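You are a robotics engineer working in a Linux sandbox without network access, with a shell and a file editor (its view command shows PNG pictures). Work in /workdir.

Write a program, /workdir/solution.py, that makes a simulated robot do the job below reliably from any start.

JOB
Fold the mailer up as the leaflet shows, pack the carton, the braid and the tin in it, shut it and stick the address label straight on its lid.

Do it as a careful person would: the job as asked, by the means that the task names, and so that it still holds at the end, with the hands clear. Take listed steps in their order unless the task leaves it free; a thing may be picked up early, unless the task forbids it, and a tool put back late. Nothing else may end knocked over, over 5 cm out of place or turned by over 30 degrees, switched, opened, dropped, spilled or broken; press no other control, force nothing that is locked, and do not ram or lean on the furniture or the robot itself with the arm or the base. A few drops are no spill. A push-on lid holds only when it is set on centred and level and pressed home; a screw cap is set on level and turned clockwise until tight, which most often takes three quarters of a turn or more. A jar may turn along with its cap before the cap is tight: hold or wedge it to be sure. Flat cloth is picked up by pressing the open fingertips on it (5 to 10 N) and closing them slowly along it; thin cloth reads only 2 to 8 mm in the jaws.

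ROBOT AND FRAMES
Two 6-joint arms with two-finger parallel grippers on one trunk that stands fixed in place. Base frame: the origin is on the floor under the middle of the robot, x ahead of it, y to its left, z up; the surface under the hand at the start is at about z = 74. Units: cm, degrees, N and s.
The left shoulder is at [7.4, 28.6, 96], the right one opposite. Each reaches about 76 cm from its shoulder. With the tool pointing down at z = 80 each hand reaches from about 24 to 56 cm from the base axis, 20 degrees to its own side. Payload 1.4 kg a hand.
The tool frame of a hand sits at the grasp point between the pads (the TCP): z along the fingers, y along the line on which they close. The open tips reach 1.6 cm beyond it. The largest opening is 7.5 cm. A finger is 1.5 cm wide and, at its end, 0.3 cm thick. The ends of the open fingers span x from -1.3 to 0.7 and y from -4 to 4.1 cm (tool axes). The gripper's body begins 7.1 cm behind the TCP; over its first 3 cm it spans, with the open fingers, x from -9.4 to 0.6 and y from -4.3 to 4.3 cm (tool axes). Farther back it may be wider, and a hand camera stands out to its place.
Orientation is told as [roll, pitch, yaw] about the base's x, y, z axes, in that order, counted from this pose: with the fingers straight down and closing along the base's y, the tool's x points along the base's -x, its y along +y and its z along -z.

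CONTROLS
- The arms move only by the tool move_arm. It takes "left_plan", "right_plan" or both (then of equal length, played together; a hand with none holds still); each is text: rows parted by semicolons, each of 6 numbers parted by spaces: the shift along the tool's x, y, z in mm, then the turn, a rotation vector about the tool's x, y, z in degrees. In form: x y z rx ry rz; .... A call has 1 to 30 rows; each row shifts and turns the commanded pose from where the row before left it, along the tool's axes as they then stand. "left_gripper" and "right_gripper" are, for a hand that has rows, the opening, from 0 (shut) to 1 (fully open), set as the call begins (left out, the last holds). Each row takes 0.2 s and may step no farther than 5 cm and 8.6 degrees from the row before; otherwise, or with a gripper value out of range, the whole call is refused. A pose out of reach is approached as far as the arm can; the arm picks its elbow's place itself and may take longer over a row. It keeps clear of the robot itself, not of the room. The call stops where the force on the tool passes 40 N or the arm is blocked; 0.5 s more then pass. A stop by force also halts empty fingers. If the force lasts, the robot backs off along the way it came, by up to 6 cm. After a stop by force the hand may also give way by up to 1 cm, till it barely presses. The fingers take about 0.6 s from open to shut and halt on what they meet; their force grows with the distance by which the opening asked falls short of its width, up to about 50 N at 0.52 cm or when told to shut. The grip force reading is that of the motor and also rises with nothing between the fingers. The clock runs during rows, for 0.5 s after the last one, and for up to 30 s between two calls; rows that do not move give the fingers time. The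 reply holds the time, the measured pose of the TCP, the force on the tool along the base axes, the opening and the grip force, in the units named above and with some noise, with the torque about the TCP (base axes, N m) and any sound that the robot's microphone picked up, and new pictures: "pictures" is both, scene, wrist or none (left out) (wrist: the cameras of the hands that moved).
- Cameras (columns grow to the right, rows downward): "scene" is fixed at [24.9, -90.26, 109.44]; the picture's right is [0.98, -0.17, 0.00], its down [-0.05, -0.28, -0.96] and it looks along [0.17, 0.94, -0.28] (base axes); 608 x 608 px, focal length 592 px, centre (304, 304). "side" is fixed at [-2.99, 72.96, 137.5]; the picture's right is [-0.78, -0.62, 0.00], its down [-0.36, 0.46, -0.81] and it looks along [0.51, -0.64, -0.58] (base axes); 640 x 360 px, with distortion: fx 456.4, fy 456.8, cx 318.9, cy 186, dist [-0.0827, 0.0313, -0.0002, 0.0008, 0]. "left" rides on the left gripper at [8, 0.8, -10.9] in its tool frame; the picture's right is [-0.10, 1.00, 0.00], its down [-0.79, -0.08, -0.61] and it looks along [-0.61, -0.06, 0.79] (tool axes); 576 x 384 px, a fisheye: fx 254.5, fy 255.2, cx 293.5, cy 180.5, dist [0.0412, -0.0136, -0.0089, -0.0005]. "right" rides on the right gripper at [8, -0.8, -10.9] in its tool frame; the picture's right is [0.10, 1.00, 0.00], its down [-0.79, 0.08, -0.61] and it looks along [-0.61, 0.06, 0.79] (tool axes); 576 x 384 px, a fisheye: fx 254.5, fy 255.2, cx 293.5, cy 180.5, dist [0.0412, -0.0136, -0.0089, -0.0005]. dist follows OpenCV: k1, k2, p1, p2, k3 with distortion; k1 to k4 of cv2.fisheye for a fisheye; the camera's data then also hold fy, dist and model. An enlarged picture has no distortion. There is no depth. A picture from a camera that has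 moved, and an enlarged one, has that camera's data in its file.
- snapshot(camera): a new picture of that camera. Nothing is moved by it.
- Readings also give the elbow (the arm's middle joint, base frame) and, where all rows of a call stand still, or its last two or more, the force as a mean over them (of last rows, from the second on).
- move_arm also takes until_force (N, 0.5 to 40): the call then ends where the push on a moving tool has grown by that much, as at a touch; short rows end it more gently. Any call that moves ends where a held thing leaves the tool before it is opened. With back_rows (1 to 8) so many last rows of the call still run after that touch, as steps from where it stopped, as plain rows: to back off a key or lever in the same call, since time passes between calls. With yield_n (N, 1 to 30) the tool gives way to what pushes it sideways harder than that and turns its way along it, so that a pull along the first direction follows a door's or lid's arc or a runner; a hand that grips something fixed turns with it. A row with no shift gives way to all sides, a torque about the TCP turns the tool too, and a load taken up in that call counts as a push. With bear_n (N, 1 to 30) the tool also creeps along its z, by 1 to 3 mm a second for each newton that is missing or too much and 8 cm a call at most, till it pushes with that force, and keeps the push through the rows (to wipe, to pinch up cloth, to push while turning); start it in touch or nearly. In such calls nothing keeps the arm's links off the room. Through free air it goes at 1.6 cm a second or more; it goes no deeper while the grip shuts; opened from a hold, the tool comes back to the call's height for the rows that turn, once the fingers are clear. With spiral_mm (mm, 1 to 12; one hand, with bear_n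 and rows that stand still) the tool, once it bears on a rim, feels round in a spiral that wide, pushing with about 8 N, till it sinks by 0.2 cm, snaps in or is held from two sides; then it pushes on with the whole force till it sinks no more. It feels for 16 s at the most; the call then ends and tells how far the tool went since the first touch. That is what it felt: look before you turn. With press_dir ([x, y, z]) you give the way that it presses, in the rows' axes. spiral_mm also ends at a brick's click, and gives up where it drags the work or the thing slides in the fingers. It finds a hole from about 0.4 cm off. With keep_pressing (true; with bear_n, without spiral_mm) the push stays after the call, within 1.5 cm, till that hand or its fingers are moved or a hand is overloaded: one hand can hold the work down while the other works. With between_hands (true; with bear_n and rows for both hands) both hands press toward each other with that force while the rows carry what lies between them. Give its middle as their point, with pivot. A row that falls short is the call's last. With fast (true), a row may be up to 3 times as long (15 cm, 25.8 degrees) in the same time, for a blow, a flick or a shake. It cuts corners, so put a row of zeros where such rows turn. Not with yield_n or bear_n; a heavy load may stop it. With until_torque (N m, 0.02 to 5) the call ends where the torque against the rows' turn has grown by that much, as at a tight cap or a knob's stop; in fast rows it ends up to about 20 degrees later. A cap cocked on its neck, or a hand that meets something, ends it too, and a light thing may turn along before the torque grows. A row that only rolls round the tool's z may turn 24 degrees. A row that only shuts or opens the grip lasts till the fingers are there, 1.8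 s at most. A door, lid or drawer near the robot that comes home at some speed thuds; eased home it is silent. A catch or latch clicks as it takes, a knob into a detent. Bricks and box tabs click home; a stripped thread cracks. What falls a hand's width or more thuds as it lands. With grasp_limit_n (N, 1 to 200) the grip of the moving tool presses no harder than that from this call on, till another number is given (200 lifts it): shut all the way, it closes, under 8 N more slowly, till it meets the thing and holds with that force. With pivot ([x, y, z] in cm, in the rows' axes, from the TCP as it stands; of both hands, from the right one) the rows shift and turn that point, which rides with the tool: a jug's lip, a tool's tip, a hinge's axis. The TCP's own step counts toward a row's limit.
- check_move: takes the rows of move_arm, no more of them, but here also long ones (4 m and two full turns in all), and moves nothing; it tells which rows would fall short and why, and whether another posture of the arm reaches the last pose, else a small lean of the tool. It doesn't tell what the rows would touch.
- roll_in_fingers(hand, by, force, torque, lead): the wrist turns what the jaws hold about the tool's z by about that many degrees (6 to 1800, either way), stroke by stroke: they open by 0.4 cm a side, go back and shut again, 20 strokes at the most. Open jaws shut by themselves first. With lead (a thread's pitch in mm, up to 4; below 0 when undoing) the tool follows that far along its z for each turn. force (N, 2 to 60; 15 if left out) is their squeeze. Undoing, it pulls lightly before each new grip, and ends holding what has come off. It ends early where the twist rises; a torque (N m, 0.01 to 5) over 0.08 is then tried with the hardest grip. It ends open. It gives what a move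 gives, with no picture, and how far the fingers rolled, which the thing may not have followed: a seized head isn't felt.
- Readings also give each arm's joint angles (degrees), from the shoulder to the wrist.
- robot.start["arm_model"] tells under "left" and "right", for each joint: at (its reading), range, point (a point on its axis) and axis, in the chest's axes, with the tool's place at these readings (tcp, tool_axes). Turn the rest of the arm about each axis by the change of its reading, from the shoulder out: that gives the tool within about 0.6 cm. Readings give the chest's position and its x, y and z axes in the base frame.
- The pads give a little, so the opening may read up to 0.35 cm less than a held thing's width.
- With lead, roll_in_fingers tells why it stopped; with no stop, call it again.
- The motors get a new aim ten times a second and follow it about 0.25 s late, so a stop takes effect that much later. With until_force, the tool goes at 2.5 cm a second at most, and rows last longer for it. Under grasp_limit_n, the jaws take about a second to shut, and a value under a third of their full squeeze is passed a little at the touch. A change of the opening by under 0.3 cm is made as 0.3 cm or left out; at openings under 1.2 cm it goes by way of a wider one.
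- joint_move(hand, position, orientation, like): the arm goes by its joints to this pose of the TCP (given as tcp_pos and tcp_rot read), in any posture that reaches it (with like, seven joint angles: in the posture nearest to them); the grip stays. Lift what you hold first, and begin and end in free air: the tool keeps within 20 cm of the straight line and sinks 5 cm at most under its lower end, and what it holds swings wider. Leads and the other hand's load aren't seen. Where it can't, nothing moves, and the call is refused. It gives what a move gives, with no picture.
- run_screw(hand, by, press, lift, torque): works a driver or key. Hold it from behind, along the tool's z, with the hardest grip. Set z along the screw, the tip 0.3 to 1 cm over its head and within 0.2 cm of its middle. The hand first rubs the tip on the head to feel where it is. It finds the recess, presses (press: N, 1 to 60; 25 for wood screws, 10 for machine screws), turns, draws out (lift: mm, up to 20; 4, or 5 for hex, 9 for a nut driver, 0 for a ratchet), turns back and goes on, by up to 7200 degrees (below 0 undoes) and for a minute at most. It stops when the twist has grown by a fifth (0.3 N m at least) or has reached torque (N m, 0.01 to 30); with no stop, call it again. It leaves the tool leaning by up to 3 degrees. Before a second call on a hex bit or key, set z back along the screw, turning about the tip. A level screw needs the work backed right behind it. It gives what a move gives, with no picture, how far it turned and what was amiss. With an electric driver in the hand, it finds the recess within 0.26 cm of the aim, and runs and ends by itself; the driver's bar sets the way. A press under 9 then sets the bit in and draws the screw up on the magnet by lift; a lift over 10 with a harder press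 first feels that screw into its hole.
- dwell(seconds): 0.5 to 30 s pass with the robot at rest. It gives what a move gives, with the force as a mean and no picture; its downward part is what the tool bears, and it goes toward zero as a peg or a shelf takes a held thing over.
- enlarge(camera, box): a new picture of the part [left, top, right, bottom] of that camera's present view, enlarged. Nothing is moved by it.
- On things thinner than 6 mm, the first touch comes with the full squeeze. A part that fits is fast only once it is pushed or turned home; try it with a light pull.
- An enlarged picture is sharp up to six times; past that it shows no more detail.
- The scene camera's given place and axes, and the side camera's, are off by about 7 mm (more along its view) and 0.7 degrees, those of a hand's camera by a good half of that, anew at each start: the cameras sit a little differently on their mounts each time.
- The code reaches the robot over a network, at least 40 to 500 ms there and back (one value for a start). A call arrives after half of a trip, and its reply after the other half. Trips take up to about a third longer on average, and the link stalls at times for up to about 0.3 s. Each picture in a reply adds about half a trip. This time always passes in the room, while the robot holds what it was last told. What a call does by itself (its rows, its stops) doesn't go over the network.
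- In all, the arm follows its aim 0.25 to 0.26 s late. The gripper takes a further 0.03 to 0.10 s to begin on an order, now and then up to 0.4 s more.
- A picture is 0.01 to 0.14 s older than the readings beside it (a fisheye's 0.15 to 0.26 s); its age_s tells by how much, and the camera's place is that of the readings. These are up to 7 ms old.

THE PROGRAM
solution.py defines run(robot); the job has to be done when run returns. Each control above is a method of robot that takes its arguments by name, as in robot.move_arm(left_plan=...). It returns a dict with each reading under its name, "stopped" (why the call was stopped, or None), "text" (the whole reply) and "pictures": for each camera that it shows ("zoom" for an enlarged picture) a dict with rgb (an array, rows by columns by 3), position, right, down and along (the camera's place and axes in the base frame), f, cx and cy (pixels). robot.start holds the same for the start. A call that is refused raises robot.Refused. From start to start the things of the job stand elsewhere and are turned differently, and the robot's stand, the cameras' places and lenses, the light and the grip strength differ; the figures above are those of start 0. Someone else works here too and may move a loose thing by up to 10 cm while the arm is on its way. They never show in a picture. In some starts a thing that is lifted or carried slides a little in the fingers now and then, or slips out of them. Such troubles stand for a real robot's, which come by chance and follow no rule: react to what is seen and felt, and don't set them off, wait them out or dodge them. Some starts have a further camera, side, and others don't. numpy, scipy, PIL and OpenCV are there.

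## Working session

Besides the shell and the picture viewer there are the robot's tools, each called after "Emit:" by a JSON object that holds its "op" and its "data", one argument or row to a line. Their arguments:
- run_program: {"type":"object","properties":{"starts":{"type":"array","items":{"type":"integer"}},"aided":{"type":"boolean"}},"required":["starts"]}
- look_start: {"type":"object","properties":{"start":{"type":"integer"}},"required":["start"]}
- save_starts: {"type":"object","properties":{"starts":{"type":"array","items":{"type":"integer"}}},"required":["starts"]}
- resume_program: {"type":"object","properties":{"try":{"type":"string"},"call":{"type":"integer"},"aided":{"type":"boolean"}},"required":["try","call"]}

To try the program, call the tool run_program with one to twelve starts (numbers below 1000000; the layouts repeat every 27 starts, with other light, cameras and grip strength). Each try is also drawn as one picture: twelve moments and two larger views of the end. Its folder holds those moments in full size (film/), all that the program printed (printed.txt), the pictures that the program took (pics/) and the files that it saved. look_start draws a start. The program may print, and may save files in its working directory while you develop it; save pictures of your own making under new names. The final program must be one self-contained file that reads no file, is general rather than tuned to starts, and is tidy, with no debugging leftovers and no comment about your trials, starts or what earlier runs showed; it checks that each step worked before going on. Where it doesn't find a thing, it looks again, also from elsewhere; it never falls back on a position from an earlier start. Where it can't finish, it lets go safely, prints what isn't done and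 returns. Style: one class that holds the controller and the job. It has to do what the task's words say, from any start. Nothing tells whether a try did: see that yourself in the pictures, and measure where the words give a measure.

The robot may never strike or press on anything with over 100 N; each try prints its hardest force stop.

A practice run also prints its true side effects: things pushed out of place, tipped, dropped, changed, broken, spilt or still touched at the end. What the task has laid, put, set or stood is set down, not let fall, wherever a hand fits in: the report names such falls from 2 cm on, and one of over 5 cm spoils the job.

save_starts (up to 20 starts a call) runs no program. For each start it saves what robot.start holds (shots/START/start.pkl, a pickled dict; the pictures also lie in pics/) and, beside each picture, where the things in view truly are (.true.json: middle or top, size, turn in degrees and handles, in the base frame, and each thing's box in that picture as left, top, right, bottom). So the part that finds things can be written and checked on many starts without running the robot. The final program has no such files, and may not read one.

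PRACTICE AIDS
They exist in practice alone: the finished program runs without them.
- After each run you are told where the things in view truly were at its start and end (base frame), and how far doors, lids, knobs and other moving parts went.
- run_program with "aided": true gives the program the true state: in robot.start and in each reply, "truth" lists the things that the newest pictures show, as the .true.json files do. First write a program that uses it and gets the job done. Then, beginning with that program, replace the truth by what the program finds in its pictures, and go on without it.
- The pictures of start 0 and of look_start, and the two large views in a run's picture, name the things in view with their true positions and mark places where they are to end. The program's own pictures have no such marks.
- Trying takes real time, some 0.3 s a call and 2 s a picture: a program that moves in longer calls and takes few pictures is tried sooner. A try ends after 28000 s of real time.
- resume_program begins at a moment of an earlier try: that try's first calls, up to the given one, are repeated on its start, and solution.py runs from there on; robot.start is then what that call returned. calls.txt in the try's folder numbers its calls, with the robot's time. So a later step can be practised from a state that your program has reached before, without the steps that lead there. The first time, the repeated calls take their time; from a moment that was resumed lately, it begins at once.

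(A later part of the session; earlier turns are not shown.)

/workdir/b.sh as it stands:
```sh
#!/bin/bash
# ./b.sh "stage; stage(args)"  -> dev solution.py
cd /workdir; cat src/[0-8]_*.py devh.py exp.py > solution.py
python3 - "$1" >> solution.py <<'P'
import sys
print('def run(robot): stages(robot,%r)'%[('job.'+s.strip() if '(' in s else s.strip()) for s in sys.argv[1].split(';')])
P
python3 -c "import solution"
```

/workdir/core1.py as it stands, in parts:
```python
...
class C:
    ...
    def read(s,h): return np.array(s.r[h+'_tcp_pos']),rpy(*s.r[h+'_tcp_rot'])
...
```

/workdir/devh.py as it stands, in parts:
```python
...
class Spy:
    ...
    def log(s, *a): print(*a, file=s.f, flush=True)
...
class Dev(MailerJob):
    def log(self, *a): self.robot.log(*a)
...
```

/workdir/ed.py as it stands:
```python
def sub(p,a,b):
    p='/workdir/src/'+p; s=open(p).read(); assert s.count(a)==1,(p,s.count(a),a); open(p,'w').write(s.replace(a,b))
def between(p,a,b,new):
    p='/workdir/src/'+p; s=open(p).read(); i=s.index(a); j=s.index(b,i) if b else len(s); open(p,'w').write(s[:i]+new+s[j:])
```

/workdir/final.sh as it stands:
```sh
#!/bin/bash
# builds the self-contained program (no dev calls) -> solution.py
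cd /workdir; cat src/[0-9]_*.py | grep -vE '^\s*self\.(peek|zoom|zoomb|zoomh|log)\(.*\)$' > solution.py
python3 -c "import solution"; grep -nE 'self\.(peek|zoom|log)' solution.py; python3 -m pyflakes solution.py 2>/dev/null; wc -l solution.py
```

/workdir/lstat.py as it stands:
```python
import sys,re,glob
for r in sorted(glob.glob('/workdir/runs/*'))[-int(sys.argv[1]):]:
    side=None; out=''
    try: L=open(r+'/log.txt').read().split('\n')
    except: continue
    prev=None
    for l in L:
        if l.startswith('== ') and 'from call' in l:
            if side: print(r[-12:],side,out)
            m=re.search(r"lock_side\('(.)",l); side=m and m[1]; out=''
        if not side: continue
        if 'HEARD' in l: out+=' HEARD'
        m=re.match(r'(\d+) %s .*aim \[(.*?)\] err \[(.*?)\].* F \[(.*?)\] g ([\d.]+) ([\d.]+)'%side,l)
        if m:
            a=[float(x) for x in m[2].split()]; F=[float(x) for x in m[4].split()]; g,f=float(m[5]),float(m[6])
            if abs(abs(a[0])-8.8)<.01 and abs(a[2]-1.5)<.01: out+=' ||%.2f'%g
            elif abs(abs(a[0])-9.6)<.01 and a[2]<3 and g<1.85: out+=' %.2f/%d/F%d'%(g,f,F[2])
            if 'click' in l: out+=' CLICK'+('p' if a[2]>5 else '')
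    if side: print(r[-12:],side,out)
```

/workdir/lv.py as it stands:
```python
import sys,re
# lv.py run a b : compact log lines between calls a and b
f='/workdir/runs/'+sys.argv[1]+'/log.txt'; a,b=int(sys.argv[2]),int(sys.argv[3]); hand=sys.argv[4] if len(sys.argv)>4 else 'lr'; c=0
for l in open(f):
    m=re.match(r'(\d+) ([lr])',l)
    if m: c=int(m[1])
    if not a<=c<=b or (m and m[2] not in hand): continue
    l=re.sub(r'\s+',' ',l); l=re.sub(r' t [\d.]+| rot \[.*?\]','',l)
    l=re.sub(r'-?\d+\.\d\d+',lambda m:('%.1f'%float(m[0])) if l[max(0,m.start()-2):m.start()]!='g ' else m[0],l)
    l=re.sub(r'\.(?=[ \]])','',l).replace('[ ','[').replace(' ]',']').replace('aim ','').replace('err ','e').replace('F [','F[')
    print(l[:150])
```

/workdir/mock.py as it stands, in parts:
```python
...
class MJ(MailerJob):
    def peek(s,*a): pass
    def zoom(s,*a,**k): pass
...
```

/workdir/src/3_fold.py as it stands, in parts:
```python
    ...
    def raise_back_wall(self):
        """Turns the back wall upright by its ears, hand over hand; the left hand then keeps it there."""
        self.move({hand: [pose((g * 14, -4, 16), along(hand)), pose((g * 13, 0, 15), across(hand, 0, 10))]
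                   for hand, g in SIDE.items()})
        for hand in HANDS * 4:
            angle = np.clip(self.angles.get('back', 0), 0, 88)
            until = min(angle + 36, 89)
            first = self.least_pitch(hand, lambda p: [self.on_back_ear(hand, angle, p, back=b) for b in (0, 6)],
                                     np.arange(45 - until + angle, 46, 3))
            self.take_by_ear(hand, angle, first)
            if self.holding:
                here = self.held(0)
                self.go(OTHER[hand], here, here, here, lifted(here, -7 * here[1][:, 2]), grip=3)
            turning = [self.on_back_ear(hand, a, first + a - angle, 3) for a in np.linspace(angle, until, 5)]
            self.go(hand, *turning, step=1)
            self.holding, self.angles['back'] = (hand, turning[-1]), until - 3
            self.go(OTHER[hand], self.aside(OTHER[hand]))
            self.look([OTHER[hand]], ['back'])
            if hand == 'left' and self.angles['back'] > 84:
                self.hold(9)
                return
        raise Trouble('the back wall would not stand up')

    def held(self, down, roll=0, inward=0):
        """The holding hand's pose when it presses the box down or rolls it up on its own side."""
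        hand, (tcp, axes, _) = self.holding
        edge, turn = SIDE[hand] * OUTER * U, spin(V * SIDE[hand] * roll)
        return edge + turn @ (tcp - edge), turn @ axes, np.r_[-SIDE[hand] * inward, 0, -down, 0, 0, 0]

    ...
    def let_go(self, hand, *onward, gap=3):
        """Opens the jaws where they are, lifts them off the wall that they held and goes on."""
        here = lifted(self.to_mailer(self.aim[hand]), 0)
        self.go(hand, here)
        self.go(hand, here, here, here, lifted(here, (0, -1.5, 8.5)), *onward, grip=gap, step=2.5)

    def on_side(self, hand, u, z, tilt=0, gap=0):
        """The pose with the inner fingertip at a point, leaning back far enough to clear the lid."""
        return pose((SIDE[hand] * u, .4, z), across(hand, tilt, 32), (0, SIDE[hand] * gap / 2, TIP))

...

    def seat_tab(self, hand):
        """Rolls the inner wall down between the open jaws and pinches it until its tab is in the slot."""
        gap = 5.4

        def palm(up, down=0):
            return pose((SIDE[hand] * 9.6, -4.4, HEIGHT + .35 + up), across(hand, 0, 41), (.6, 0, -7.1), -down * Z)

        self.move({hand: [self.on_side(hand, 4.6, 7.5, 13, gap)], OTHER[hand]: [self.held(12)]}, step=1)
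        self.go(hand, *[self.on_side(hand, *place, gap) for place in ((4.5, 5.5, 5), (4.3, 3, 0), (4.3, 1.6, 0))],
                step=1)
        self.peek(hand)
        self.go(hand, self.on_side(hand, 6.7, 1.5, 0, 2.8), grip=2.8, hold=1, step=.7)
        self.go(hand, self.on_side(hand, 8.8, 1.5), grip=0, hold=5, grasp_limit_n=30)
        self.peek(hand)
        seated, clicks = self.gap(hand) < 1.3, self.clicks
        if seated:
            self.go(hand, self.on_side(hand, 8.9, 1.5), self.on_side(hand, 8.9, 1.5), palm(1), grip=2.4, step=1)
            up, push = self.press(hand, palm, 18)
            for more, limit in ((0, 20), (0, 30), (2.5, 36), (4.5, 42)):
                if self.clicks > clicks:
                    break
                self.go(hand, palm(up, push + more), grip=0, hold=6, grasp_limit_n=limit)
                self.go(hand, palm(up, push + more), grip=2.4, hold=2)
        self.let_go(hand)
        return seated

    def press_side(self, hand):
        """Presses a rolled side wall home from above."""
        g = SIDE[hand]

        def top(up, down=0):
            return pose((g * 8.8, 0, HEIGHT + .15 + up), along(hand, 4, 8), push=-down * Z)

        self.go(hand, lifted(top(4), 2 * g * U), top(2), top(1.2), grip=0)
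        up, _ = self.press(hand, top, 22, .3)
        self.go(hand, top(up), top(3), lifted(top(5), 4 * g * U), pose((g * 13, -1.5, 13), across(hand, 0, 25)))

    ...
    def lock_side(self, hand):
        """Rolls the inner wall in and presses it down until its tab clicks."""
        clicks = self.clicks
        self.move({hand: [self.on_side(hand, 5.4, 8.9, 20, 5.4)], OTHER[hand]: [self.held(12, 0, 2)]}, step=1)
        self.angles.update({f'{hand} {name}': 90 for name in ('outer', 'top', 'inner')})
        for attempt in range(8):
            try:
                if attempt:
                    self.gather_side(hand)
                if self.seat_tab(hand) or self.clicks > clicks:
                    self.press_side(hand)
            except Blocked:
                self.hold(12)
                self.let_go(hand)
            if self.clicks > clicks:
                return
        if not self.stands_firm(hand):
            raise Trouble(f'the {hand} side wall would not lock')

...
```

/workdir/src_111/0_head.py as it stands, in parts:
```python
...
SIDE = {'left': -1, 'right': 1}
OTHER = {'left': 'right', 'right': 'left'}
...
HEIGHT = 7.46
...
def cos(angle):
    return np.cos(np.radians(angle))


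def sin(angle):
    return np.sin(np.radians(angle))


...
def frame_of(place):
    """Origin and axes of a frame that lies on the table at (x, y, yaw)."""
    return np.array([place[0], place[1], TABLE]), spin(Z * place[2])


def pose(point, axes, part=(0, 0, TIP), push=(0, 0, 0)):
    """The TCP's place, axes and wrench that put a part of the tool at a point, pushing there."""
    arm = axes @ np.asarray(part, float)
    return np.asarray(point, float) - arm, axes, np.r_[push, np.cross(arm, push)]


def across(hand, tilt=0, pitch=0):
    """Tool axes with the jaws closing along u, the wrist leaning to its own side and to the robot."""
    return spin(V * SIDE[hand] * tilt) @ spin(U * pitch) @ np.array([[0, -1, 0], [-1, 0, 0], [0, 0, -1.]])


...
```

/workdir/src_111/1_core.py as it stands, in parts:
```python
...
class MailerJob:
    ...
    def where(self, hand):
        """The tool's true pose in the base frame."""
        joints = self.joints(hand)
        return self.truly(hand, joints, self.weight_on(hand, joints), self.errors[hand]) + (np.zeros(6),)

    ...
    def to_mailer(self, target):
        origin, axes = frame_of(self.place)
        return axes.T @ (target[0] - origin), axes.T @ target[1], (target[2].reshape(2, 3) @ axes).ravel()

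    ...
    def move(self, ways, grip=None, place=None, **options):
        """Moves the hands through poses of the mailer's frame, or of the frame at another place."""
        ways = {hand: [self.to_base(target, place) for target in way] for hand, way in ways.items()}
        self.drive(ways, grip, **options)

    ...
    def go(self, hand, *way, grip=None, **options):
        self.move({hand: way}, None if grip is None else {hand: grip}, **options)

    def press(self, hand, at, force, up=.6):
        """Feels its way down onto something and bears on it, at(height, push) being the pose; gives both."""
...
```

View /workdir/v/m.png

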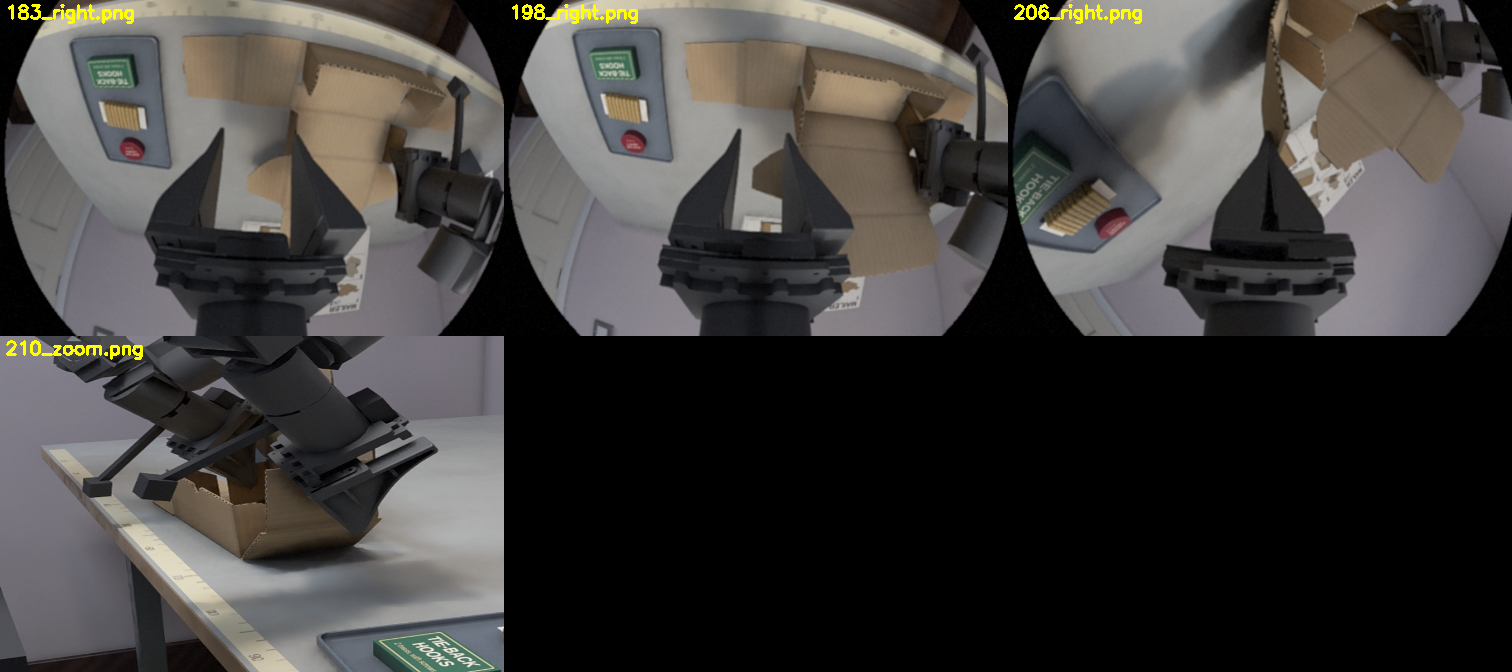

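```bash
cd /workdir && grep -n "^WALL\|^OUTER\|^HEIGHT\|^EAR\|^LID\|^CARD" src/0_head.py; sed -n '/^def mailer_rims/,/^def /p' src/0_head.py | head -60; grep -n "PANELS\|OUTLINE" src/0_head.py | head; python3 - <<'P'
import glob,re
for r in sorted(glob.glob('runs/*'))[-62:]:
    try: L=open(r+'/log.txt').read().split('\n')
    except: continue
    out='';st=None;n=0
    for l in L:
        if 'from call' in l:
            m=re.search(r"roll_side\('(.)",l); st=m and m[1]; n=0
            if st: out+=' |'+st
        if not st: continue
        if l.startswith('   T'):
            d=dict(re.findall(r'(\w+)=([-\d.]+)',l)); out+=' bw%s l%s'%(d.get('bw'),d.get('l','-'))
        m=re.match(r'(\d+) %s .*aim \[(.*?)\] err \[(.*?)\].* F \[(.*?)\]'%st,l)
        if m:
            a=[abs(float(x)) for x in m[2].split()]; e=[float(x) for x in m[3].split()]; F=[float(x) for x in m[4].split()]
            if 8.5<a[2]<9.2 and a[0]<13: out+=' e%.1f/F%d'%(e[0],F[0])
    if out: print(r[-13:],out)
P
```

```text
20:CARD = 0.3
44:WALL, EAR, OUTER, LID, WING, TUCK = 5.15, 9.0, 9.33, 12.41, 8.19, 22.33
45:HEIGHT = 7.46
def mailer_rims(place, angles):
    origin, axes = frame_of(place)
    frames = panel_frames(angles)
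    return {name: (points @ frames[name][0].T + frames[name][1]) @ axes.T + origin
            for name, points in RIMS.items()}


# ---------------------------------------------------------------- pictures

def project(view, points):
92:PANELS = cutting_pattern()
182:    for name, (parent, crease, axis, _) in PANELS.items():
201:RIMS = {name: rim(panel[3]) for name, panel in PANELS.items()}
340:        for panel in PANELS.values():
/095_start605  |r bw88.4 l- e0.1/F3 e0.4/F5 bwNone l- |l bw88.3 l- e-0.1/F-1 e-0.4/F-4 bwNone l-
/095_start607  |r bw86.5 l- e0.1/F3 e0.4/F5 bwNone l- |l bwNone l- e-0.1/F-3 e-0.6/F-7 bwNone l-
/095_start609  |r bw85.0 l- e-0.0/F3 e0.2/F6 bwNone l- |l bwNone l- e-0.1/F-3 e-0.4/F-4 bwNone l-
/095_start612  |r bw87.3 l- e0.2/F2 e0.5/F5 bwNone l- |l bwNone l- e0.0/F-3 e-0.3/F-5 bwNone l-
/095_start613  |r bw88.5 l- e-0.0/F2 e0.5/F4 bwNone l- |l bwNone l- e-0.2/F-2 e-0.8/F-4 bwNone l-
/095_start616  |r bw88.9 l- e-0.0/F2 e0.5/F5 bwNone l- |l bwNone l- e-0.2/F-3 e-0.5/F-5 bwNone l-
/098_start621  |r bw86.6 l- e0.2/F3 e0.4/F6 bwNone l- |l bwNone l- e-0.1/F-2 e-0.3/F-4 bwNone l-
/098_start623  |r bw87.4 l- e0.1/F4 e0.5/F6 bwNone l- |l bwNone l- e-0.1/F-3 e-0.5/F-4 bwNone l-
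/098_start625  |r bw86.2 l- e0.2/F3 e0.3/F6 bwNone l- |l bwNone l- e-0.0/F-3 e-0.7/F-5 bwNone l-
/098_start635  |r bw85.6 l- e0.0/F2 e0.3/F5 bwNone l- |l bwNone l- e-0.1/F-3 e-0.5/F-4 bwNone l-
101_start1003  |r bw90.8 l- e-0.0/F3 e0.5/F6 bwNone l- |l bwNone l- e-0.2/F-2 e-0.5/F-4 bwNone l-
101_start1004  |r bw90.3 l- e0.1/F2 e0.5/F6 bwNone l- |l bwNone l- e-0.1/F-4 e-0.3/F-6 bwNone l-
101_start1005  |r bw89.9 l- e0.2/F2 e0.6/F5 bwNone l- |l bwNone l- e0.0/F-3 e-0.4/F-5 bwNone l-
101_start1009  |r bw91.4 l- e0.3/F3 e0.7/F7 bwNone l- |l bwNone l- e-0.1/F-2 e-0.4/F-4 bwNone l-
101_start1017  |r bw90.2 l- e0.3/F3 e0.6/F7 bwNone l- |l bwNone l- e-0.0/F-3 e-0.6/F-6 bwNone l-
101_start1024  |r bw90.0 l- e0.2/F3 e0.6/F7 bwNone l- |l bwNone l- e0.0/F-1 e-0.4/F-5 bwNone l-
104_start1030  |r bw90.6 l- e0.1/F3 e0.6/F5 bwNone l- |l bwNone l- e-0.1/F-2 e-0.5/F-4 bwNone l-
104_start1032  |r bw90.5 l- e0.2/F2 e0.4/F5 bwNone l- |l bwNone l- e-0.1/F-3 e-0.5/F-5 bwNone l-
104_start1035  |r bw90.5 l- e-0.1/F2 e0.4/F5 bwNone l- |l bw89.9 l- e-0.0/F-3 e-0.5/F-7 bwNone l-
104_start1036  |r bw90.2 l- e0.2/F3 e0.6/F6 bwNone l- |l bwNone l- e-0.1/F-3 e-0.4/F-5 bwNone l-
104_start1037  |r bw90.7 l- e0.1/F3 e0.4/F3 bwNone l- |l bwNone l- e-0.2/F-1 e-0.6/F-4 bwNone l-
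104_start1038  |r bw90.3 l- e0.0/F1 e0.3/F4 bwNone l-
104_start1039  |r bw89.8 l- e0.1/F2 e0.2/F4 bwNone l- |l bw89.6 l- e-0.2/F-4 e-0.4/F-3 bwNone l-
104_start1040  |r bw90.8 l- e0.2/F3 e0.3/F5 bwNone l- |l bwNone l- e-0.1/F-3 e-0.3/F-5 bwNone l-
104_start1041  |r bw90.3 l- e0.0/F3 e0.3/F5 bwNone l- |l bwNone l- e0.1/F-1 e-0.5/F-5 bwNone l-
116_start1042  |r bw89.9 l- e-0.0/F1 e0.4/F3 bwNone l- |l bwNone l- e-0.1/F-2 e-0.6/F-4 bwNone l-
116_start1043  |r bw90.2 l- e0.1/F2 e0.4/F4 bwNone l- |l bwNone l- e-0.2/F-2 e-0.6/F-6 bwNone l-
116_start1044  |r bw90.3 l- e0.2/F3 e0.5/F3 bwNone l- |l bwNone l- e-0.0/F-3 e-0.7/F-6 bwNone l-
116_start1045  |r bw91.2 l- e0.0/F1 e0.5/F5 bwNone l- |l bwNone l- e-0.1/F-2 e-0.6/F-6 bwNone l-
116_start1046  |r bw92.0 l- e2.0/F18 e5.4/F5 bw92.7 l-
116_start1047  |r bw90.1 l- e0.1/F3 e0.4/F5 bwNone l- |l bwNone l- e-0.0/F-2 e-0.3/F-6 bwNone l-
```

```bash
cd /workdir && python3 lv.py 116_start1045 246 302 | cut -c1-170 | grep -v "^[0-9]* r .*g 0\.[89]" | head -80; grep -n "short" runs/116_start1045/log.txt | cut -c1-700 | head -5
```

```text
247 l [-7.9 0.4 8.0] e[-0.3 0.4 0.2] F[-4 -2 2] g 5.38 0.0 
248 l [-7.2 0.4 6.9] e[-0.0 0.3 0.3] F[-4 -3 2] g 5.39 0.1 
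249 l [-7 0.4 1.6] e[0.1 0.3 0.3] F[-0 -0 4] g 5.41 0.9 
 T 250 lbe=90.2 lfe=92.8 liw=43.8 low=90.3 lwt=99.1 rbe=89.5 rfe=89.5 riw=91.7 row=89.9 rwt=88.7 [[38.8, 0.3, 74.1], -87.0, 0] 
251 l [-8.1 0.4 1.5] e[-0.1 0.5 0.2] F[1 2 3] g 2.84 2.9 
252 l [-8.8 0.4 1.5] e[-0.2 0.4 0.2] F[-4 -4 3] g 0.86 35.5 
 T 253 lbe=89.8 lfe=89.8 liw=111.0 low=90.3 lwt=69.1 rbe=89.5 rfe=89.5 riw=91.7 row=89.9 rwt=88.7 [[38.8, 0.2, 74.1], -87.0, 0] 
254 l [-9.6 1.8 2.6] e[0.4 -0.3 -0.2] F[4 2 -2] g 2.38 0.3 
255 l [-9.6 1.8 2.2] e[0.4 -0.1 0.1] F[1 -1 2] g 2.36 0.6 
256 l [-9.6 1.8 1.9] e[0.4 -0.1 0.3] F[-2 -4 10] g 2.38 0.8 
257 l [-9.6 1.8 2.3] e[0.4 -0.1 -0.1] F[-1 -3 16] g 2.36 0.7 
== press l 18 up 0.7 felt 16 in 3 
258 l [-9.6 1.8 2.3] e[0.6 -0.1 -0.1] F[1 -0 18] g 1.67 16.9 
259 l [-9.6 1.8 2.3] e[0.8 0.0 0.1] F[0 0 0] g 2.42 0.0 left hand out of reach, approached as far as the arm can: row 1 (row 1: the arm can't take tha
261 l [-8.8 1.8 2.4] e[-0.1 0.1 0.1] F[5 -2 15] g 2.38 0.1 
262 l [-8.8 0.3 10.9] e[-1.9 -1.6 -1.7] F[-1 1 -4] g 2.99 0.1 
263 l [-19.6 0.4 6.3] e[-0.1 -0.0 0.2] F[-0 -0 2] g 7.49 0.1 
264 l [-7.0 0.4 6.5] e[-0.3 -0.1 -0.1] F[-4 -3 4] g 7.49 0.1 
265 l [-7.3 0.4 7.0] e[-0.4 -0.2 -0.3] F[-1 1 -5] g 5.4 0.7 
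266 l [-7.2 0.4 6.9] e[-0.3 -0.1 -0.0] F[-4 -3 1] g 5.4 0.5 
267 l [-7 0.4 1.6] e[-0.2 0.1 0.2] F[-0 -0 2] g 5.39 0.1 
 T 268 lbe=89.4 lfe=89.4 liw=74.6 low=88.2 lwt=69.3 rbe=89.4 rfe=89.4 riw=91.4 row=89.7 rwt=89.0 [[38.7, 0.5, 74.2], -86.0, 0] 
269 l [-8.1 0.4 1.5] e[-0.1 0.1 0.0] F[2 2 -0] g 3.42 1.2 
270 l [-8.8 0.4 1.5] e[-0.4 0.0 0.1] F[-1 2 0] g 0.86 38.6 
 T 271 lbe=89.9 lfe=89.9 liw=110.4 low=90.3 lwt=69.6 rbe=89.4 rfe=89.4 riw=91.3 row=89.7 rwt=89.1 [[38.7, 0.4, 74.2], -86.0, 0] 
272 l [-9.6 1.8 2.6] e[-0.2 -0.1 -0.0] F[2 3 -2] g 2.36 0.0 
273 l [-9.6 1.8 2.2] e[-0.1 -0.1 0.2] F[-0 1 3] g 2.36 0.5 
274 l [-9.6 1.8 1.9] e[-0.1 -0 0.4] F[-4 -6 15] g 2.38 0.7 
275 l [-9.6 1.8 2.5] e[-0.2 -0.1 -0.1] F[1 1 12] g 2.36 0.1 
276 l [-9.6 1.8 2.2] e[-0.3 -0.1 0.0] F[-3 -4 20] g 2.38 0.8 
== press l 18 up 0.6 felt 20 in 4 
277 l [-9.6 1.8 2.2] e[0.1 -0.1 -0.0] F[-1 -1 18] g 0.92 21.7 
278 l [-9.6 1.8 2.2] e[0.3 0.2 0.3] F[-1 -0 0] g 2.41 0.2 left hand out of reach, approached as far as the arm can: row 1 (row 1: the arm can't take t
280 l [-9.3 2.0 2.5] e[0.2 0.2 0.2] F[-1 -2 20] g 2.4 0.1 
281 l [-9.3 0.5 11.0] e[-1.5 -1.8 -1.9] F[0 1 -4] g 3.0 0.0 
282 l [-19.6 0.4 6.3] e[-0.2 -0 0.3] F[0 0 2] g 7.5 0.1 
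283 l [-7.0 0.4 6.5] e[-0.3 -0.0 0] F[-3 -3 3] g 7.5 0.1 
284 l [-7.3 0.4 7.0] e[-0.5 -0.1 -0.2] F[-2 2 -3] g 5.38 0.4 
285 l [-7.2 0.4 6.9] e[-0.4 -0.1 0.0] F[-4 -3 1] g 5.38 0.9 
286 l [-7 0.4 1.6] e[-0.4 0.1 0.3] F[0 0 2] g 5.38 0.6 
 T 287 lbe=89.9 lfe=89.9 liw=78.2 low=88.3 lwt=65.5 rbe=89.4 rfe=89.4 riw=91.0 row=89.7 rwt=89.5 [[38.8, 0.7, 74.3], -87.0, 1] 
288 l [-8.1 0.4 1.5] e[-0.2 0.2 0.2] F[1 2 2] g 3.91 1.0 
289 l [-8.8 0.4 1.5] e[-0.6 0.1 0.1] F[-6 -4 4] g 0.88 33.9 
 T 290 lbe=89.9 lfe=89.9 liw=110.1 low=90.3 lwt=70.0 rbe=89.4 rfe=89.4 riw=91.1 row=89.7 rwt=89.3 [[38.8, 0.7, 74.2], -87.0, 0] 
291 l [-9.6 1.8 2.6] e[-0.2 -0.1 0.1] F[1 3 -3] g 2.38 0.1 
292 l [-9.6 1.8 2.2] e[-0.1 -0.0 0.3] F[-1 -1 5] g 2.38 0.4 
293 l [-9.6 1.8 1.9] e[-0.2 0.1 0.4] F[-2 -2 12] g 2.4 1.7 
294 l [-9.6 1.8 2.4] e[-0.3 -0.0 -0.0] F[-1 -1 16] g 2.38 0.6 
== press l 18 up 0.7 felt 16 in 3 
295 l [-9.6 1.8 2.4] e[0.1 -0.1 -0.1] F[0 2 13] g 0.9 21.1 
296 l [-9.6 1.8 2.4] e[0.2 -0.1 -0.1] F[1 -0 11] g 2.38 0.1 
297 l [-9.6 1.8 2.4] e[-0.0 -0.1 -0.2] F[3 3 7] g 0.88 38.7 click 
298 l [-9.6 1.8 2.4] e[0.0 0.1 0.0] F[-0 0 0] g 2.38 0.0 left hand out of reach, approached as far as the arm can: row 1 (row 1: the arm can't take th
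300 l [-9.6 1.9 2.4] e[0.2 0.1 0.2] F[1 2 11] g 2.36 0.0 
301 l [-9.6 0.4 10.9] e[-1.4 -1.8 -1.5] F[-1 1 -4] g 2.96 0.1 
== pack from call 302 real 802 
== box [38.5 -0.0 -87.9] 
375:259 l t 414.5 aim [-9.6   1.76  2.29] err [0.77 0.04 0.12] rot [ 0.  -2.4 -0.9] F [0. 0. 0.] g 2.42 0.0   left hand out of reach, approached as far as the arm can: row 1 (row 1: the arm can't take that pose from this posture; short by 0.0 cm and 6.0 degrees)[40.1, 25.3, 0.0, 133.4, -15.7, 113.2, 35.7]
397:278 l t 442.7 aim [-9.6   1.76  2.23] err [0.29 0.21 0.28] rot [ 0.8 -1.2 -0.4] F [-1. -0.  0.] g 2.41 0.2   left hand out of reach, approached as far as the arm can: row 1 (row 1: the arm can't take that pose from this posture; short by 0.0 cm and 6.0 degrees)[40.0, 25.1, 0.0, 133.6, -15.7, 114.6, 35.2]
420:298 l t 473.2 aim [-9.6   1.76  2.36] err [0.03 0.11 0.01] rot [ 0.8 -0.7  0.3] F [-0.  0.  0.] g 2.38 0.0   left hand out of reach, approached as far as the arm can: row 1 (row 1: the arm can't take that pose from this posture; short by 0.0 cm and 5.0 degrees)[40.2, 25.3, 0.0, 133.7, -15.4, 115.4, 35.8]
```

```bash
cd /workdir && export OMP_NUM_THREADS=1 OPENBLAS_NUM_THREADS=1 && python3 - <<'P'
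from ed import *
between('3_fold.py', "    def seat_tab", "    def press_side", '''    def pinch_side(self, hand):
        """Rolls the inner wall down between the open jaws and pinches it to the outer one; tells if they met."""
        gap = 5.4
        self.move({hand: [self.on_side(hand, 4.6, 7.5, 13, gap)], OTHER[hand]: [self.held(12)]}, step=1)
        self.go(hand, *[self.on_side(hand, *place, gap) for place in ((4.5, 5.5, 5), (4.3, 3, 0), (4.3, 1.6, 0))],
                step=1)
        self.peek(hand)
        self.go(hand, self.on_side(hand, 6.7, 1.5, 0, 2.8), grip=2.8, hold=1, step=.7)
        self.go(hand, self.on_side(hand, 8.8, 1.5), grip=0, hold=5, grasp_limit_n=30)
        self.peek(hand)
        return self.gap(hand) < 1.3

    def seat_tab(self, hand):
        """Bears on the pinched wall with the palm while the inner finger pushes its tab across the slot."""
        def outward():
            return SIDE[hand] * self.to_mailer(self.where(hand))[0][0]

        def palm(up, down=0):
            return pose((SIDE[hand] * u, -4.4, HEIGHT + .35 + up), across(hand, 0, 41), (.6, 0, -7.1), -down * Z)

        clicks, wall = self.clicks, outward()
        u = wall + .7
        self.go(hand, self.on_side(hand, wall, 1.6), self.on_side(hand, wall, 1.6), palm(1), grip=2.4, step=1)
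        for force, limit in ((18, 22), (18, 32), (22, 38), (24, 44)):
            if self.clicks > clicks:
                break
            self.go(hand, palm(1), step=.5)
            u += np.clip(wall + .6 - outward(), -.3, .4)
            up, push = self.press(hand, palm, force)
            self.go(hand, palm(up, push), grip=0, hold=6, grasp_limit_n=limit)
            self.go(hand, palm(up + .1, push), grip=2.4, hold=2)

''')
sub('3_fold.py', '''                if self.seat_tab(hand) or self.clicks > clicks:
                    self.press_side(hand)
''', '''                pinched = self.pinch_side(hand)
                if pinched and self.clicks == clicks:
                    self.seat_tab(hand)
                self.let_go(hand)
                if pinched or self.clicks > clicks:
                    self.press_side(hand)
''')
sub('3_fold.py', "until = min(angle + 36, 89)", "until = min(angle + 36, 87)")
sub('3_fold.py', "np.clip(self.angles.get('back', 0), 0, 88)", "np.clip(self.angles.get('back', 0), 0, 86)")
sub('3_fold.py', "self.angles['back'] > 84", "self.angles['back'] > 83")
P
sed -n '/def lock_side/,/def take_by_side/p' src/3_fold.py; sed -i 's/abs(abs(a\[0\])-9.6)<.01 and a\[2\]<3/abs(a[0])>8.9 and abs(a[1]-1.76)<.05 and a[2]<3/' lstat.py; ./b.sh "$(sed 's/; pack.*//' stages1.txt)"
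```

```text
    def lock_side(self, hand):
        """Rolls the inner wall in and presses it down until its tab clicks."""
        clicks = self.clicks
        self.move({hand: [self.on_side(hand, 5.4, 8.9, 20, 5.4)], OTHER[hand]: [self.held(12, 0, 2)]}, step=1)
        self.angles.update({f'{hand} {name}': 90 for name in ('outer', 'top', 'inner')})
        for attempt in range(8):
            try:
                if attempt:
                    self.gather_side(hand)
                pinched = self.pinch_side(hand)
                if pinched and self.clicks == clicks:
                    self.seat_tab(hand)
                self.let_go(hand)
                if pinched or self.clicks > clicks:
                    self.press_side(hand)
            except Blocked:
                self.hold(12)
                self.let_go(hand)
            if self.clicks > clicks:
                return
        if not self.stands_firm(hand):
            raise Trouble(f'the {hand} side wall would not lock')

    def take_by_side(self, hand):
```

Emit:
{"op": "resume_program", "data": {
  "try": "116_start1045",
  "call": 171,
  "aided": true
}}

```text
start 1045: the program ran to its end; ended at 456 s after 117 calls; force stops 0; side effects: parcel right side is still touched; parcel right inner is still touched; picture: runs/117_start1045/film.png
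truly, at the start (base frame, cm): mailer middle [41.7, -7.9, 74.1], turned -116.0 degrees; carton middle [38.6, -39.0, 75.2], turned -116.0 degrees; mailer inside top [42.1, -8.0, 74.3], turned -116.0 degrees; braid middle [45.7, -43.0, 75.2], turned -123.0 degrees; tin middle [53.0, -47.0, 75.2], turned -111.0 degrees; address label middle [48.8, 35.8, 81.5], turned -124.0 degrees; mailer front wall middle [33.9, -4.0, 74.1], turned to 0.0 degrees (shut 90.0, open 0.0); mailer right inner wall middle [32.5, -26.6, 74.1], turned to 0.0 degrees (shut 90.0, open 0.0); mailer left front ear middle [38.9, 6.1, 74.1], turned to -0.0 degrees (shut 90.0, open 0.0); mailer right wall top middle [34.3, -23.1, 74.1], turned to 0.0 degrees (shut 90.0, open 0.0); order tray middle [45.7, -43.0, 74.6], turned -119.0 degrees; mailer right outer wall middle [36.0, -19.5, 74.1], turned to -0.0 degrees (shut 90.0, open 0.0); mailer right front ear middle [29.0, -14.2, 74.1], turned to -0.0 degrees (shut 90.0, open 0.0); mailer left outer wall middle [47.5, 3.8, 74.1], turned to -0.0 degrees (shut 90.0, open 0.0); mailer right back ear middle [44.5, -21.8, 74.1], turned to 0.0 degrees (shut 90.0, open 0.0); mailer left wall top middle [49.2, 7.4, 74.1], turned to 0.0 degrees (shut 90.0, open 0.0)
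truly, at the end (base frame, cm): mailer middle [39.4, 0.3, 74.2], turned -88.0 degrees; carton middle [38.6, -39.0, 75.2], turned -116.0 degrees; mailer inside top [39.8, 0.3, 74.3], turned -88.0 degrees; braid middle [45.8, -43.0, 75.2], turned -123.0 degrees; tin middle [53.0, -47.0, 75.2], turned -111.0 degrees; address label middle [48.8, 35.8, 81.5], turned -124.0 degrees; mailer right inner wall middle [39.8, -8.4, 77.8], turned to 86.0 degrees (shut 90.0, open 0.0); mailer right outer wall middle [39.8, -9.0, 77.8], turned to 89.7 degrees (shut 90.0, open 0.0); mailer right front ear middle [36.9, -8.8, 77.7], turned to 89.5 degrees (shut 90.0, open 0.0); mailer right wall top middle [39.8, -8.7, 81.4], turned to 94.4 degrees (shut 90.0, open 0.0); mailer right back ear middle [42.7, -8.6, 77.7], turned to 89.5 degrees (shut 90.0, open 0.0); mailer left lid wing middle [44.2, 11.4, 86.4], turned to 0.1 degrees (shut 90.0, open 0.0); mailer left wall top middle [39.0, 9.3, 81.5], turned to 90.1 degrees (shut 90.0, open 0.0); mailer right lid wing middle [45.2, -10.4, 86.3], turned to -1.4 degrees (shut 90.0, open 0.0); mailer front wall middle [34.2, 0.1, 77.8], turned to 89.2 degrees (shut 90.0, open 0.0); mailer back wall middle [44.6, 0.5, 77.8], turned to 89.9 degrees (shut 90.0, open 0.0)
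truly, parts that move: mailer front wall turns from 90 (shut) to 0 (open) degrees: 0 at the start, 0 to 148.9 on the way, 89.2 at the end; mailer right inner wall turns from 90 (shut) to 0 (open) degrees: 0 at the start, 0 to 111.6 on the way, 86 at the end; mailer left front ear turns from 90 (shut) to 0 (open) degrees: -0 at the start, -35.6 to 172 on the way, 89.4 at the end; mailer right wall top turns from 90 (shut) to 0 (open) degrees: 0 at the start, 0 to 94.8 on the way, 94.4 at the end; mailer right outer wall turns from 90 (shut) to 0 (open) degrees: -0 at the start, -0 to 90.4 on the way, 89.7 at the end; mailer right front ear turns from 90 (shut) to 0 (open) degrees: -0 at the start, -35.6 to 172 on the way, 89.5 at the end; mailer left outer wall turns from 90 (shut) to 0 (open) degrees: -0 at the start, -0 to 90.4 on the way, 89.6 at the end; mailer right back ear turns from 90 (shut) to 0 (open) degrees: 0 at the start, 0 to 172 on the way, 89.5 at the end
```

```bash
cd /workdir && ./final.sh; python3 lstat.py 1; R=$(ls runs | tail -1); python3 lv.py $R 176 270 | grep -E '\[-?(9|10)\.?[0-9]* 1.8|8.8 0.4|ERR|from call'| cut -c1-120
```

```text
1902 solution.py
17_start1045 r  ||0.86 1.42/17/F20 0.92/33/F17 0.91/32/F22 1.08/33/F24 ||0.86 1.42/18/F16 1.03/27/F17 0.91/36/F21 CLICK
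17_start1045 l  ||0.88 0.92/19/F10 CLICK
177 r [8.8 0.4 1.5] e[0.3 0.1 0.1] F[-0 3 3] g 0.86 35.6 
179 r [9.8 1.8 2.6] e[-0.5 -0.2 -0.2] F[-3 2 -1] g 2.36 0.2 
180 r [9.8 1.8 2.6] e[-0.5 -0.2 -0.2] F[-3 3 -2] g 2.38 0.6 
181 r [10.1 1.8 2.2] e[-0.8 -0.1 0.1] F[-4 -3 7] g 2.35 0.1 
182 r [10.1 1.8 2.4] e[-0.7 -0.2 -0.2] F[-2 -3 19] g 2.35 0.1 
183 r [10.1 1.8 2.4] e[-0.7 -0.2 -0.2] F[1 -2 20] g 1.42 17.8 
184 r [10.1 1.8 2.5] e[-0.9 -0.2 -0.3] F[-2 -1 14] g 2.38 0.0 
185 r [10.1 1.8 2.6] e[-0.5 -0.0 -0.1] F[-2 3 -2] g 2.42 0.4 
186 r [10.2 1.8 2.2] e[-0.5 -0.0 0.1] F[0 -5 6] g 2.42 0.8 
187 r [10.2 1.8 1.9] e[-0.6 -0.0 0.4] F[2 -7 15] g 2.42 1.2 
188 r [10.2 1.8 2.5] e[-0.4 -0.1 -0.2] F[0 -5 17] g 2.42 0.8 
189 r [10.2 1.8 2.5] e[-0.6 -0.1 -0.2] F[1 1 17] g 0.92 33.3 
190 r [10.2 1.8 2.6] e[-0.9 -0.0 -0.2] F[-3 2 11] g 2.4 0.0 
191 r [10.2 1.8 2.6] e[-0.6 0.1 -0.1] F[-2 3 -2] g 2.42 0.7 
192 r [10.2 1.8 2.2] e[-0.5 0.1 0.2] F[-0 -1 5] g 2.42 0.3 
193 r [10.2 1.8 1.9] e[-0.6 0.1 0.4] F[1 -5 13] g 2.44 1.2 
194 r [10.2 1.8 2.4] e[-0.4 0.0 -0.2] F[-1 -3 22] g 2.41 0.1 
195 r [10.2 1.8 2.4] e[-0.5 0.0 -0.2] F[2 -5 22] g 0.91 32.6 
196 r [10.2 1.8 2.5] e[-0.9 0.1 -0.2] F[-2 -1 18] g 2.38 0.2 
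197 r [10.2 1.8 2.6] e[-0.3 0.1 0.0] F[-1 -0 -3] g 2.42 0.6 
198 r [10.0 1.8 2.2] e[-0.3 0.1 0.2] F[2 -4 5] g 2.42 1.5 
199 r [10.0 1.8 1.9] e[-0.3 0.1 0.5] F[5 -9 14] g 2.45 2.0 
200 r [10.0 1.8 2.5] e[-0.0 -0.0 -0.2] F[1 -2 26] g 2.42 1.3 
201 r [10.0 1.8 2.5] e[-0.4 -0.1 -0.3] F[2 -1 24] g 1.08 33.4 
202 r [10.0 1.8 2.5] e[-0.7 0.0 -0.3] F[-3 -0 18] g 2.34 0.1 
203 r [10.0 1.8 2.5] e[-0.3 0.2 -0.0] F[-2 2 -2] g 2.38 0.1 
218 r [8.8 0.4 1.5] e[0.4 0.1 0.1] F[0 1 5] g 0.86 32.7 
220 r [9.9 1.8 2.6] e[-0.6 -0.2 -0.2] F[-3 1 0] g 2.38 0.1 
221 r [9.9 1.8 2.6] e[-0.6 -0.2 -0.2] F[-3 3 -1] g 2.38 0.1 
222 r [10.3 1.8 2.2] e[-0.9 0.0 0.2] F[-4 -2 5] g 2.36 0.1 
223 r [10.3 1.8 1.9] e[-0.9 0.0 0.4] F[-2 -7 13] g 2.36 0.0 
224 r [10.3 1.8 2.4] e[-0.9 -0.0 -0.1] F[-3 -3 19] g 2.35 0.0 
225 r [10.3 1.8 2.4] e[-0.9 -0.1 -0.1] F[-0 3 16] g 1.42 18.5 
226 r [10.3 1.8 2.5] e[-1.0 -0.0 -0.2] F[-1 -2 16] g 2.38 0.1 
227 r [10.3 1.8 2.6] e[-0.5 0.1 -0.1] F[-2 -1 -2] g 2.42 1.2 
228 r [10.3 1.8 2.2] e[-0.5 0.1 0.2] F[-0 0 3] g 2.42 0.4 
229 r [10.3 1.8 1.9] e[-0.5 0.1 0.4] F[1 -7 14] g 2.42 0.2 
230 r [10.3 1.8 2.4] e[-0.4 0.1 -0.1] F[-1 -2 20] g 2.4 0.1 
231 r [10.3 1.8 2.4] e[-0.7 0.1 -0.1] F[2 -2 17] g 1.03 27.8 
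232 r [10.3 1.8 2.5] e[-0.9 0.1 -0.2] F[-2 -2 14] g 2.4 0.1 
233 r [10.3 1.8 2.6] e[-0.3 0.1 -0.1] F[-3 3 -2] g 2.44 0.5 
234 r [10.1 1.8 2.2] e[-0.2 0.0 0.2] F[3 -5 8] g 2.45 1.0 
235 r [10.1 1.8 2.5] e[-0.1 -0.1 -0.2] F[1 -2 23] g 2.45 1.3 
236 r [10.1 1.8 2.5] e[-0.4 -0.0 -0.3] F[-0 1 21] g 0.91 36.1 
237 r [10.1 1.8 2.6] e[-0.8 -0.0 -0.4] F[-3 3 12] g 2.38 0.1 click 
238 r [10.1 1.8 2.6] e[-0.2 0.1 -0.1] F[-0 0 -0] g 2.41 0.0 
== change_hands from call 246 real 218 
== job.roll_side('left') from call 255 real 241 
== job.lock_side('left') from call 265 real 267 
```

```bash
cd /workdir && export OMP_NUM_THREADS=1 OPENBLAS_NUM_THREADS=1 && cat > exp.py <<'P'
def xtab(self, hand, tag):
    self.peek(hand); T=self.robot.truth
    a,b,c=[T.get(f'mailer {hand} {n}',{}).get('now',np.nan) for n in ('outer wall','wall top','inner wall')]
    r=self.reply; p,R,_=self.to_mailer(self.where(hand)); g=SIDE[hand]
    self.log('##', self.robot.calls, tag, 'a %.1f b %.1f c %.1f tab %.3f z %.3f'%(a,b,c,-(7.31*cos(a)+.66*cos(a+b)+7.3*cos(a+b+c)),7.31*sin(a)+.66*sin(a+b)+7.3*sin(a+b+c)), 'clicks', self.clicks, 'gap', self.gap(hand), 'F', np.round(np.array(r[hand+'_force'])@frame_of(self.place)[1]), 'tip u %.2f z %.2f palm u %.2f'%(g*(p+1.6*R[:,2])[0],(p+1.6*R[:,2])[2],g*(p-7.1*R[:,2])[0]))
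def xseat(self, hand, tilts=(0,-4,-4), bias=.6, wide=2.4):
    def palm(up, down=0, v=-4.4):
        return pose((SIDE[hand] * u, v, HEIGHT + .35 + up), across(hand, tilt, 41), (.6, 0, -7.1), -down * Z)
    self.move({hand: [self.on_side(hand, 5.4, 8.9, 20, 5.4)], OTHER[hand]: [self.held(12, 0, 2)]}, step=1)
    self.pinch_side(hand); self.xtab(hand,'pinch')
    wall=SIDE[hand] * self.to_mailer(self.where(hand))[0][0]; tilt=tilts[0]; u=wall+bias+.13*tilt
    self.go(hand, self.on_side(hand, wall, 1.6), self.on_side(hand, wall, 1.6), palm(1), grip=wide, step=1); self.xtab(hand,'open')
    for tilt in tilts:
        u=wall+bias+.13*tilt
        self.go(hand, palm(1), step=.5)
        up, push = self.press(hand, palm, 18); self.xtab(hand,'palm %d'%tilt); self.zoom((9*SIDE[hand],-3,6),7)
        self.go(hand, palm(up, push), grip=0, hold=6, grasp_limit_n=30); self.xtab(hand,'re')
        self.go(hand, palm(up+.1, push), grip=wide, hold=2); self.xtab(hand,'open')
        if self.clicks: break
Dev.xtab, Dev.xseat = xtab, xseat
P
./b.sh "$(sed 's/; lock_side.*//' stages1.txt); xseat('right', (0,0,-4,-4,-8))"
```

```text
(no output)
```

Emit:
{"op": "resume_program", "data": {
  "try": "116_start1045",
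  "call": 171,
  "aided": true
}}

```text
start 1045: the program ran to its end; ended at 314 s after 40 calls; force stops 0; side effects: parcel left back ear is still touched; parcel right roll is still touched; picture: runs/118_start1045/film.png
truly, at the start (base frame, cm): mailer middle [41.7, -7.9, 74.1], turned -116.0 degrees; carton middle [38.6, -39.0, 75.2], turned -116.0 degrees; mailer inside top [42.1, -8.0, 74.3], turned -116.0 degrees; braid middle [45.7, -43.0, 75.2], turned -123.0 degrees; tin middle [53.0, -47.0, 75.2], turned -111.0 degrees; address label middle [48.8, 35.8, 81.5], turned -124.0 degrees; mailer front wall middle [33.9, -4.0, 74.1], turned to 0.0 degrees (shut 90.0, open 0.0); mailer right inner wall middle [32.5, -26.6, 74.1], turned to 0.0 degrees (shut 90.0, open 0.0); mailer left front ear middle [38.9, 6.1, 74.1], turned to -0.0 degrees (shut 90.0, open 0.0); mailer right wall top middle [34.3, -23.1, 74.1], turned to 0.0 degrees (shut 90.0, open 0.0); order tray middle [45.7, -43.0, 74.6], turned -119.0 degrees; mailer right outer wall middle [36.0, -19.5, 74.1], turned to -0.0 degrees (shut 90.0, open 0.0); mailer right front ear middle [29.0, -14.2, 74.1], turned to -0.0 degrees (shut 90.0, open 0.0); mailer left outer wall middle [47.5, 3.8, 74.1], turned to -0.0 degrees (shut 90.0, open 0.0); mailer right back ear middle [44.5, -21.8, 74.1], turned to 0.0 degrees (shut 90.0, open 0.0); mailer left wall top middle [49.2, 7.4, 74.1], turned to 0.0 degrees (shut 90.0, open 0.0)
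truly, at the end (base frame, cm): mailer middle [40.2, 1.2, 74.1], turned -87.0 degrees; carton middle [38.6, -39.0, 75.2], turned -116.0 degrees; braid middle [45.8, -43.0, 75.2], turned -123.0 degrees; tin middle [53.0, -47.0, 75.2], turned -111.0 degrees; address label middle [48.8, 35.8, 81.5], turned -124.0 degrees; mailer right inner wall middle [40.6, -7.4, 78.0], turned to 96.1 degrees (shut 90.0, open 0.0); mailer left back ear middle [42.5, 10.3, 77.6], turned to 90.4 degrees (shut 90.0, open 0.0); mailer right outer wall middle [40.6, -8.1, 77.8], turned to 89.6 degrees (shut 90.0, open 0.0); mailer right front ear middle [37.6, -7.9, 77.7], turned to 89.4 degrees (shut 90.0, open 0.0); mailer right wall top middle [40.6, -7.8, 81.5], turned to 83.3 degrees (shut 90.0, open 0.0); mailer left front ear middle [36.8, 9.9, 77.7], turned to 93.0 degrees (shut 90.0, open 0.0); mailer left outer wall middle [39.5, 14.2, 74.2], turned to 0.4 degrees (shut 90.0, open 0.0); mailer left lid wing middle [44.7, 12.3, 86.3], turned to 0.2 degrees (shut 90.0, open 0.0); mailer back wall middle [45.3, 1.5, 77.8], turned to 91.0 degrees (shut 90.0, open 0.0); mailer left wall top middle [39.3, 18.2, 74.2], turned to 0.1 degrees (shut 90.0, open 0.0); mailer right lid wing middle [45.8, -9.4, 86.3], turned to -1.4 degrees (shut 90.0, open 0.0)
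truly, parts that move: mailer front wall turns from 90 (shut) to 0 (open) degrees: 0 at the start, 0 to 86.8 on the way, 86.8 at the end; mailer right inner wall turns from 90 (shut) to 0 (open) degrees: 0 at the start, 0 to 112.5 on the way, 96.1 at the end; mailer left front ear turns from 90 (shut) to 0 (open) degrees: -0 at the start, -0 to 93 on the way, 93 at the end; mailer right wall top turns from 90 (shut) to 0 (open) degrees: 0 at the start, 0 to 83.3 on the way, 83.3 at the end; mailer right outer wall turns from 90 (shut) to 0 (open) degrees: -0 at the start, -0 to 90.4 on the way, 89.6 at the end; mailer right front ear turns from 90 (shut) to 0 (open) degrees: -0 at the start, -0 to 93.2 on the way, 89.4 at the end; mailer left outer wall turns from 90 (shut) to 0 (open) degrees: -0 at the start, -0 to 0.6 on the way, 0.4 at the end; mailer right back ear turns from 90 (shut) to 0 (open) degrees: 0 at the start, 0 to 0 on the way, 0 at the end
```

```bash
cd /workdir && ./final.sh; for R in $(ls runs | tail -1); do echo $R; grep '##\|ERR' runs/$R/log.txt; done
```

```text
1902 solution.py
118_start1045
## 179 pinch a 90.1 b 67.4 c 112.5 tab 0.623 z 0.263 clicks 0 gap 0.86 F [ 1. -0.  3.] tip u 9.08 z 1.64 palm u 8.93
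## 181 open a 89.5 b 64.1 c 105.8 tab 1.870 z 0.428 clicks 0 gap 2.38 F [-4.  2. -1.] tip u 9.09 z 2.46 palm u 9.30
## 185 palm 0 a 89.3 b 73.8 c 95.7 tab 1.960 z 0.340 clicks 0 gap 2.36 F [-2. -2. 17.] tip u 9.19 z 2.30 palm u 9.41
## 188 re a 90.4 b 70.5 c 104.1 tab 1.311 z 0.254 clicks 0 gap 1.39 F [ 6. -6. 23.] tip u 9.21 z 2.24 palm u 9.44
## 190 open a 89.6 b 72.2 c 102.3 tab 1.326 z 0.255 clicks 0 gap 2.36 F [-2. -1. 15.] tip u 8.92 z 2.34 palm u 9.26
## 195 palm 0 a 89.4 b 73.5 c 97.6 tab 1.759 z 0.304 clicks 0 gap 2.4 F [ 0.  0. 17.] tip u 9.38 z 2.34 palm u 9.53
## 198 re a 90.3 b 70.5 c 109.5 tab 0.623 z 0.227 clicks 0 gap 0.91 F [ 3. -3. 18.] tip u 9.32 z 2.29 palm u 9.48
## 200 open a 89.9 b 69.9 c 108.9 tab 0.772 z 0.240 clicks 0 gap 2.38 F [-1.  1. 15.] tip u 8.95 z 2.39 palm u 9.17
## 205 palm -4 a 89.5 b 73.1 c 100.2 tab 1.481 z 0.265 clicks 0 gap 2.42 F [-0. -1. 19.] tip u 9.55 z 2.36 palm u 9.12
## 208 re a 90.3 b 71.9 c 108.2 tab 0.616 z 0.212 clicks 0 gap 0.91 F [ 3. -2. 21.] tip u 9.38 z 2.32 palm u 9.04
## 210 open a 89.6 b 83.1 c 96.3 tab 0.731 z 0.095 clicks 1 gap 2.38 F [-0. -1. 11.] tip u 8.99 z 2.23 palm u 8.78
```

```bash
cd /workdir && export OMP_NUM_THREADS=1 OPENBLAS_NUM_THREADS=1 && ./b.sh "$(sed 's/; lock_side.*//' stages1.txt); xseat('right', (-3,-3,-3,-5), .7, 1.45)"
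```

```text
(no output)
```

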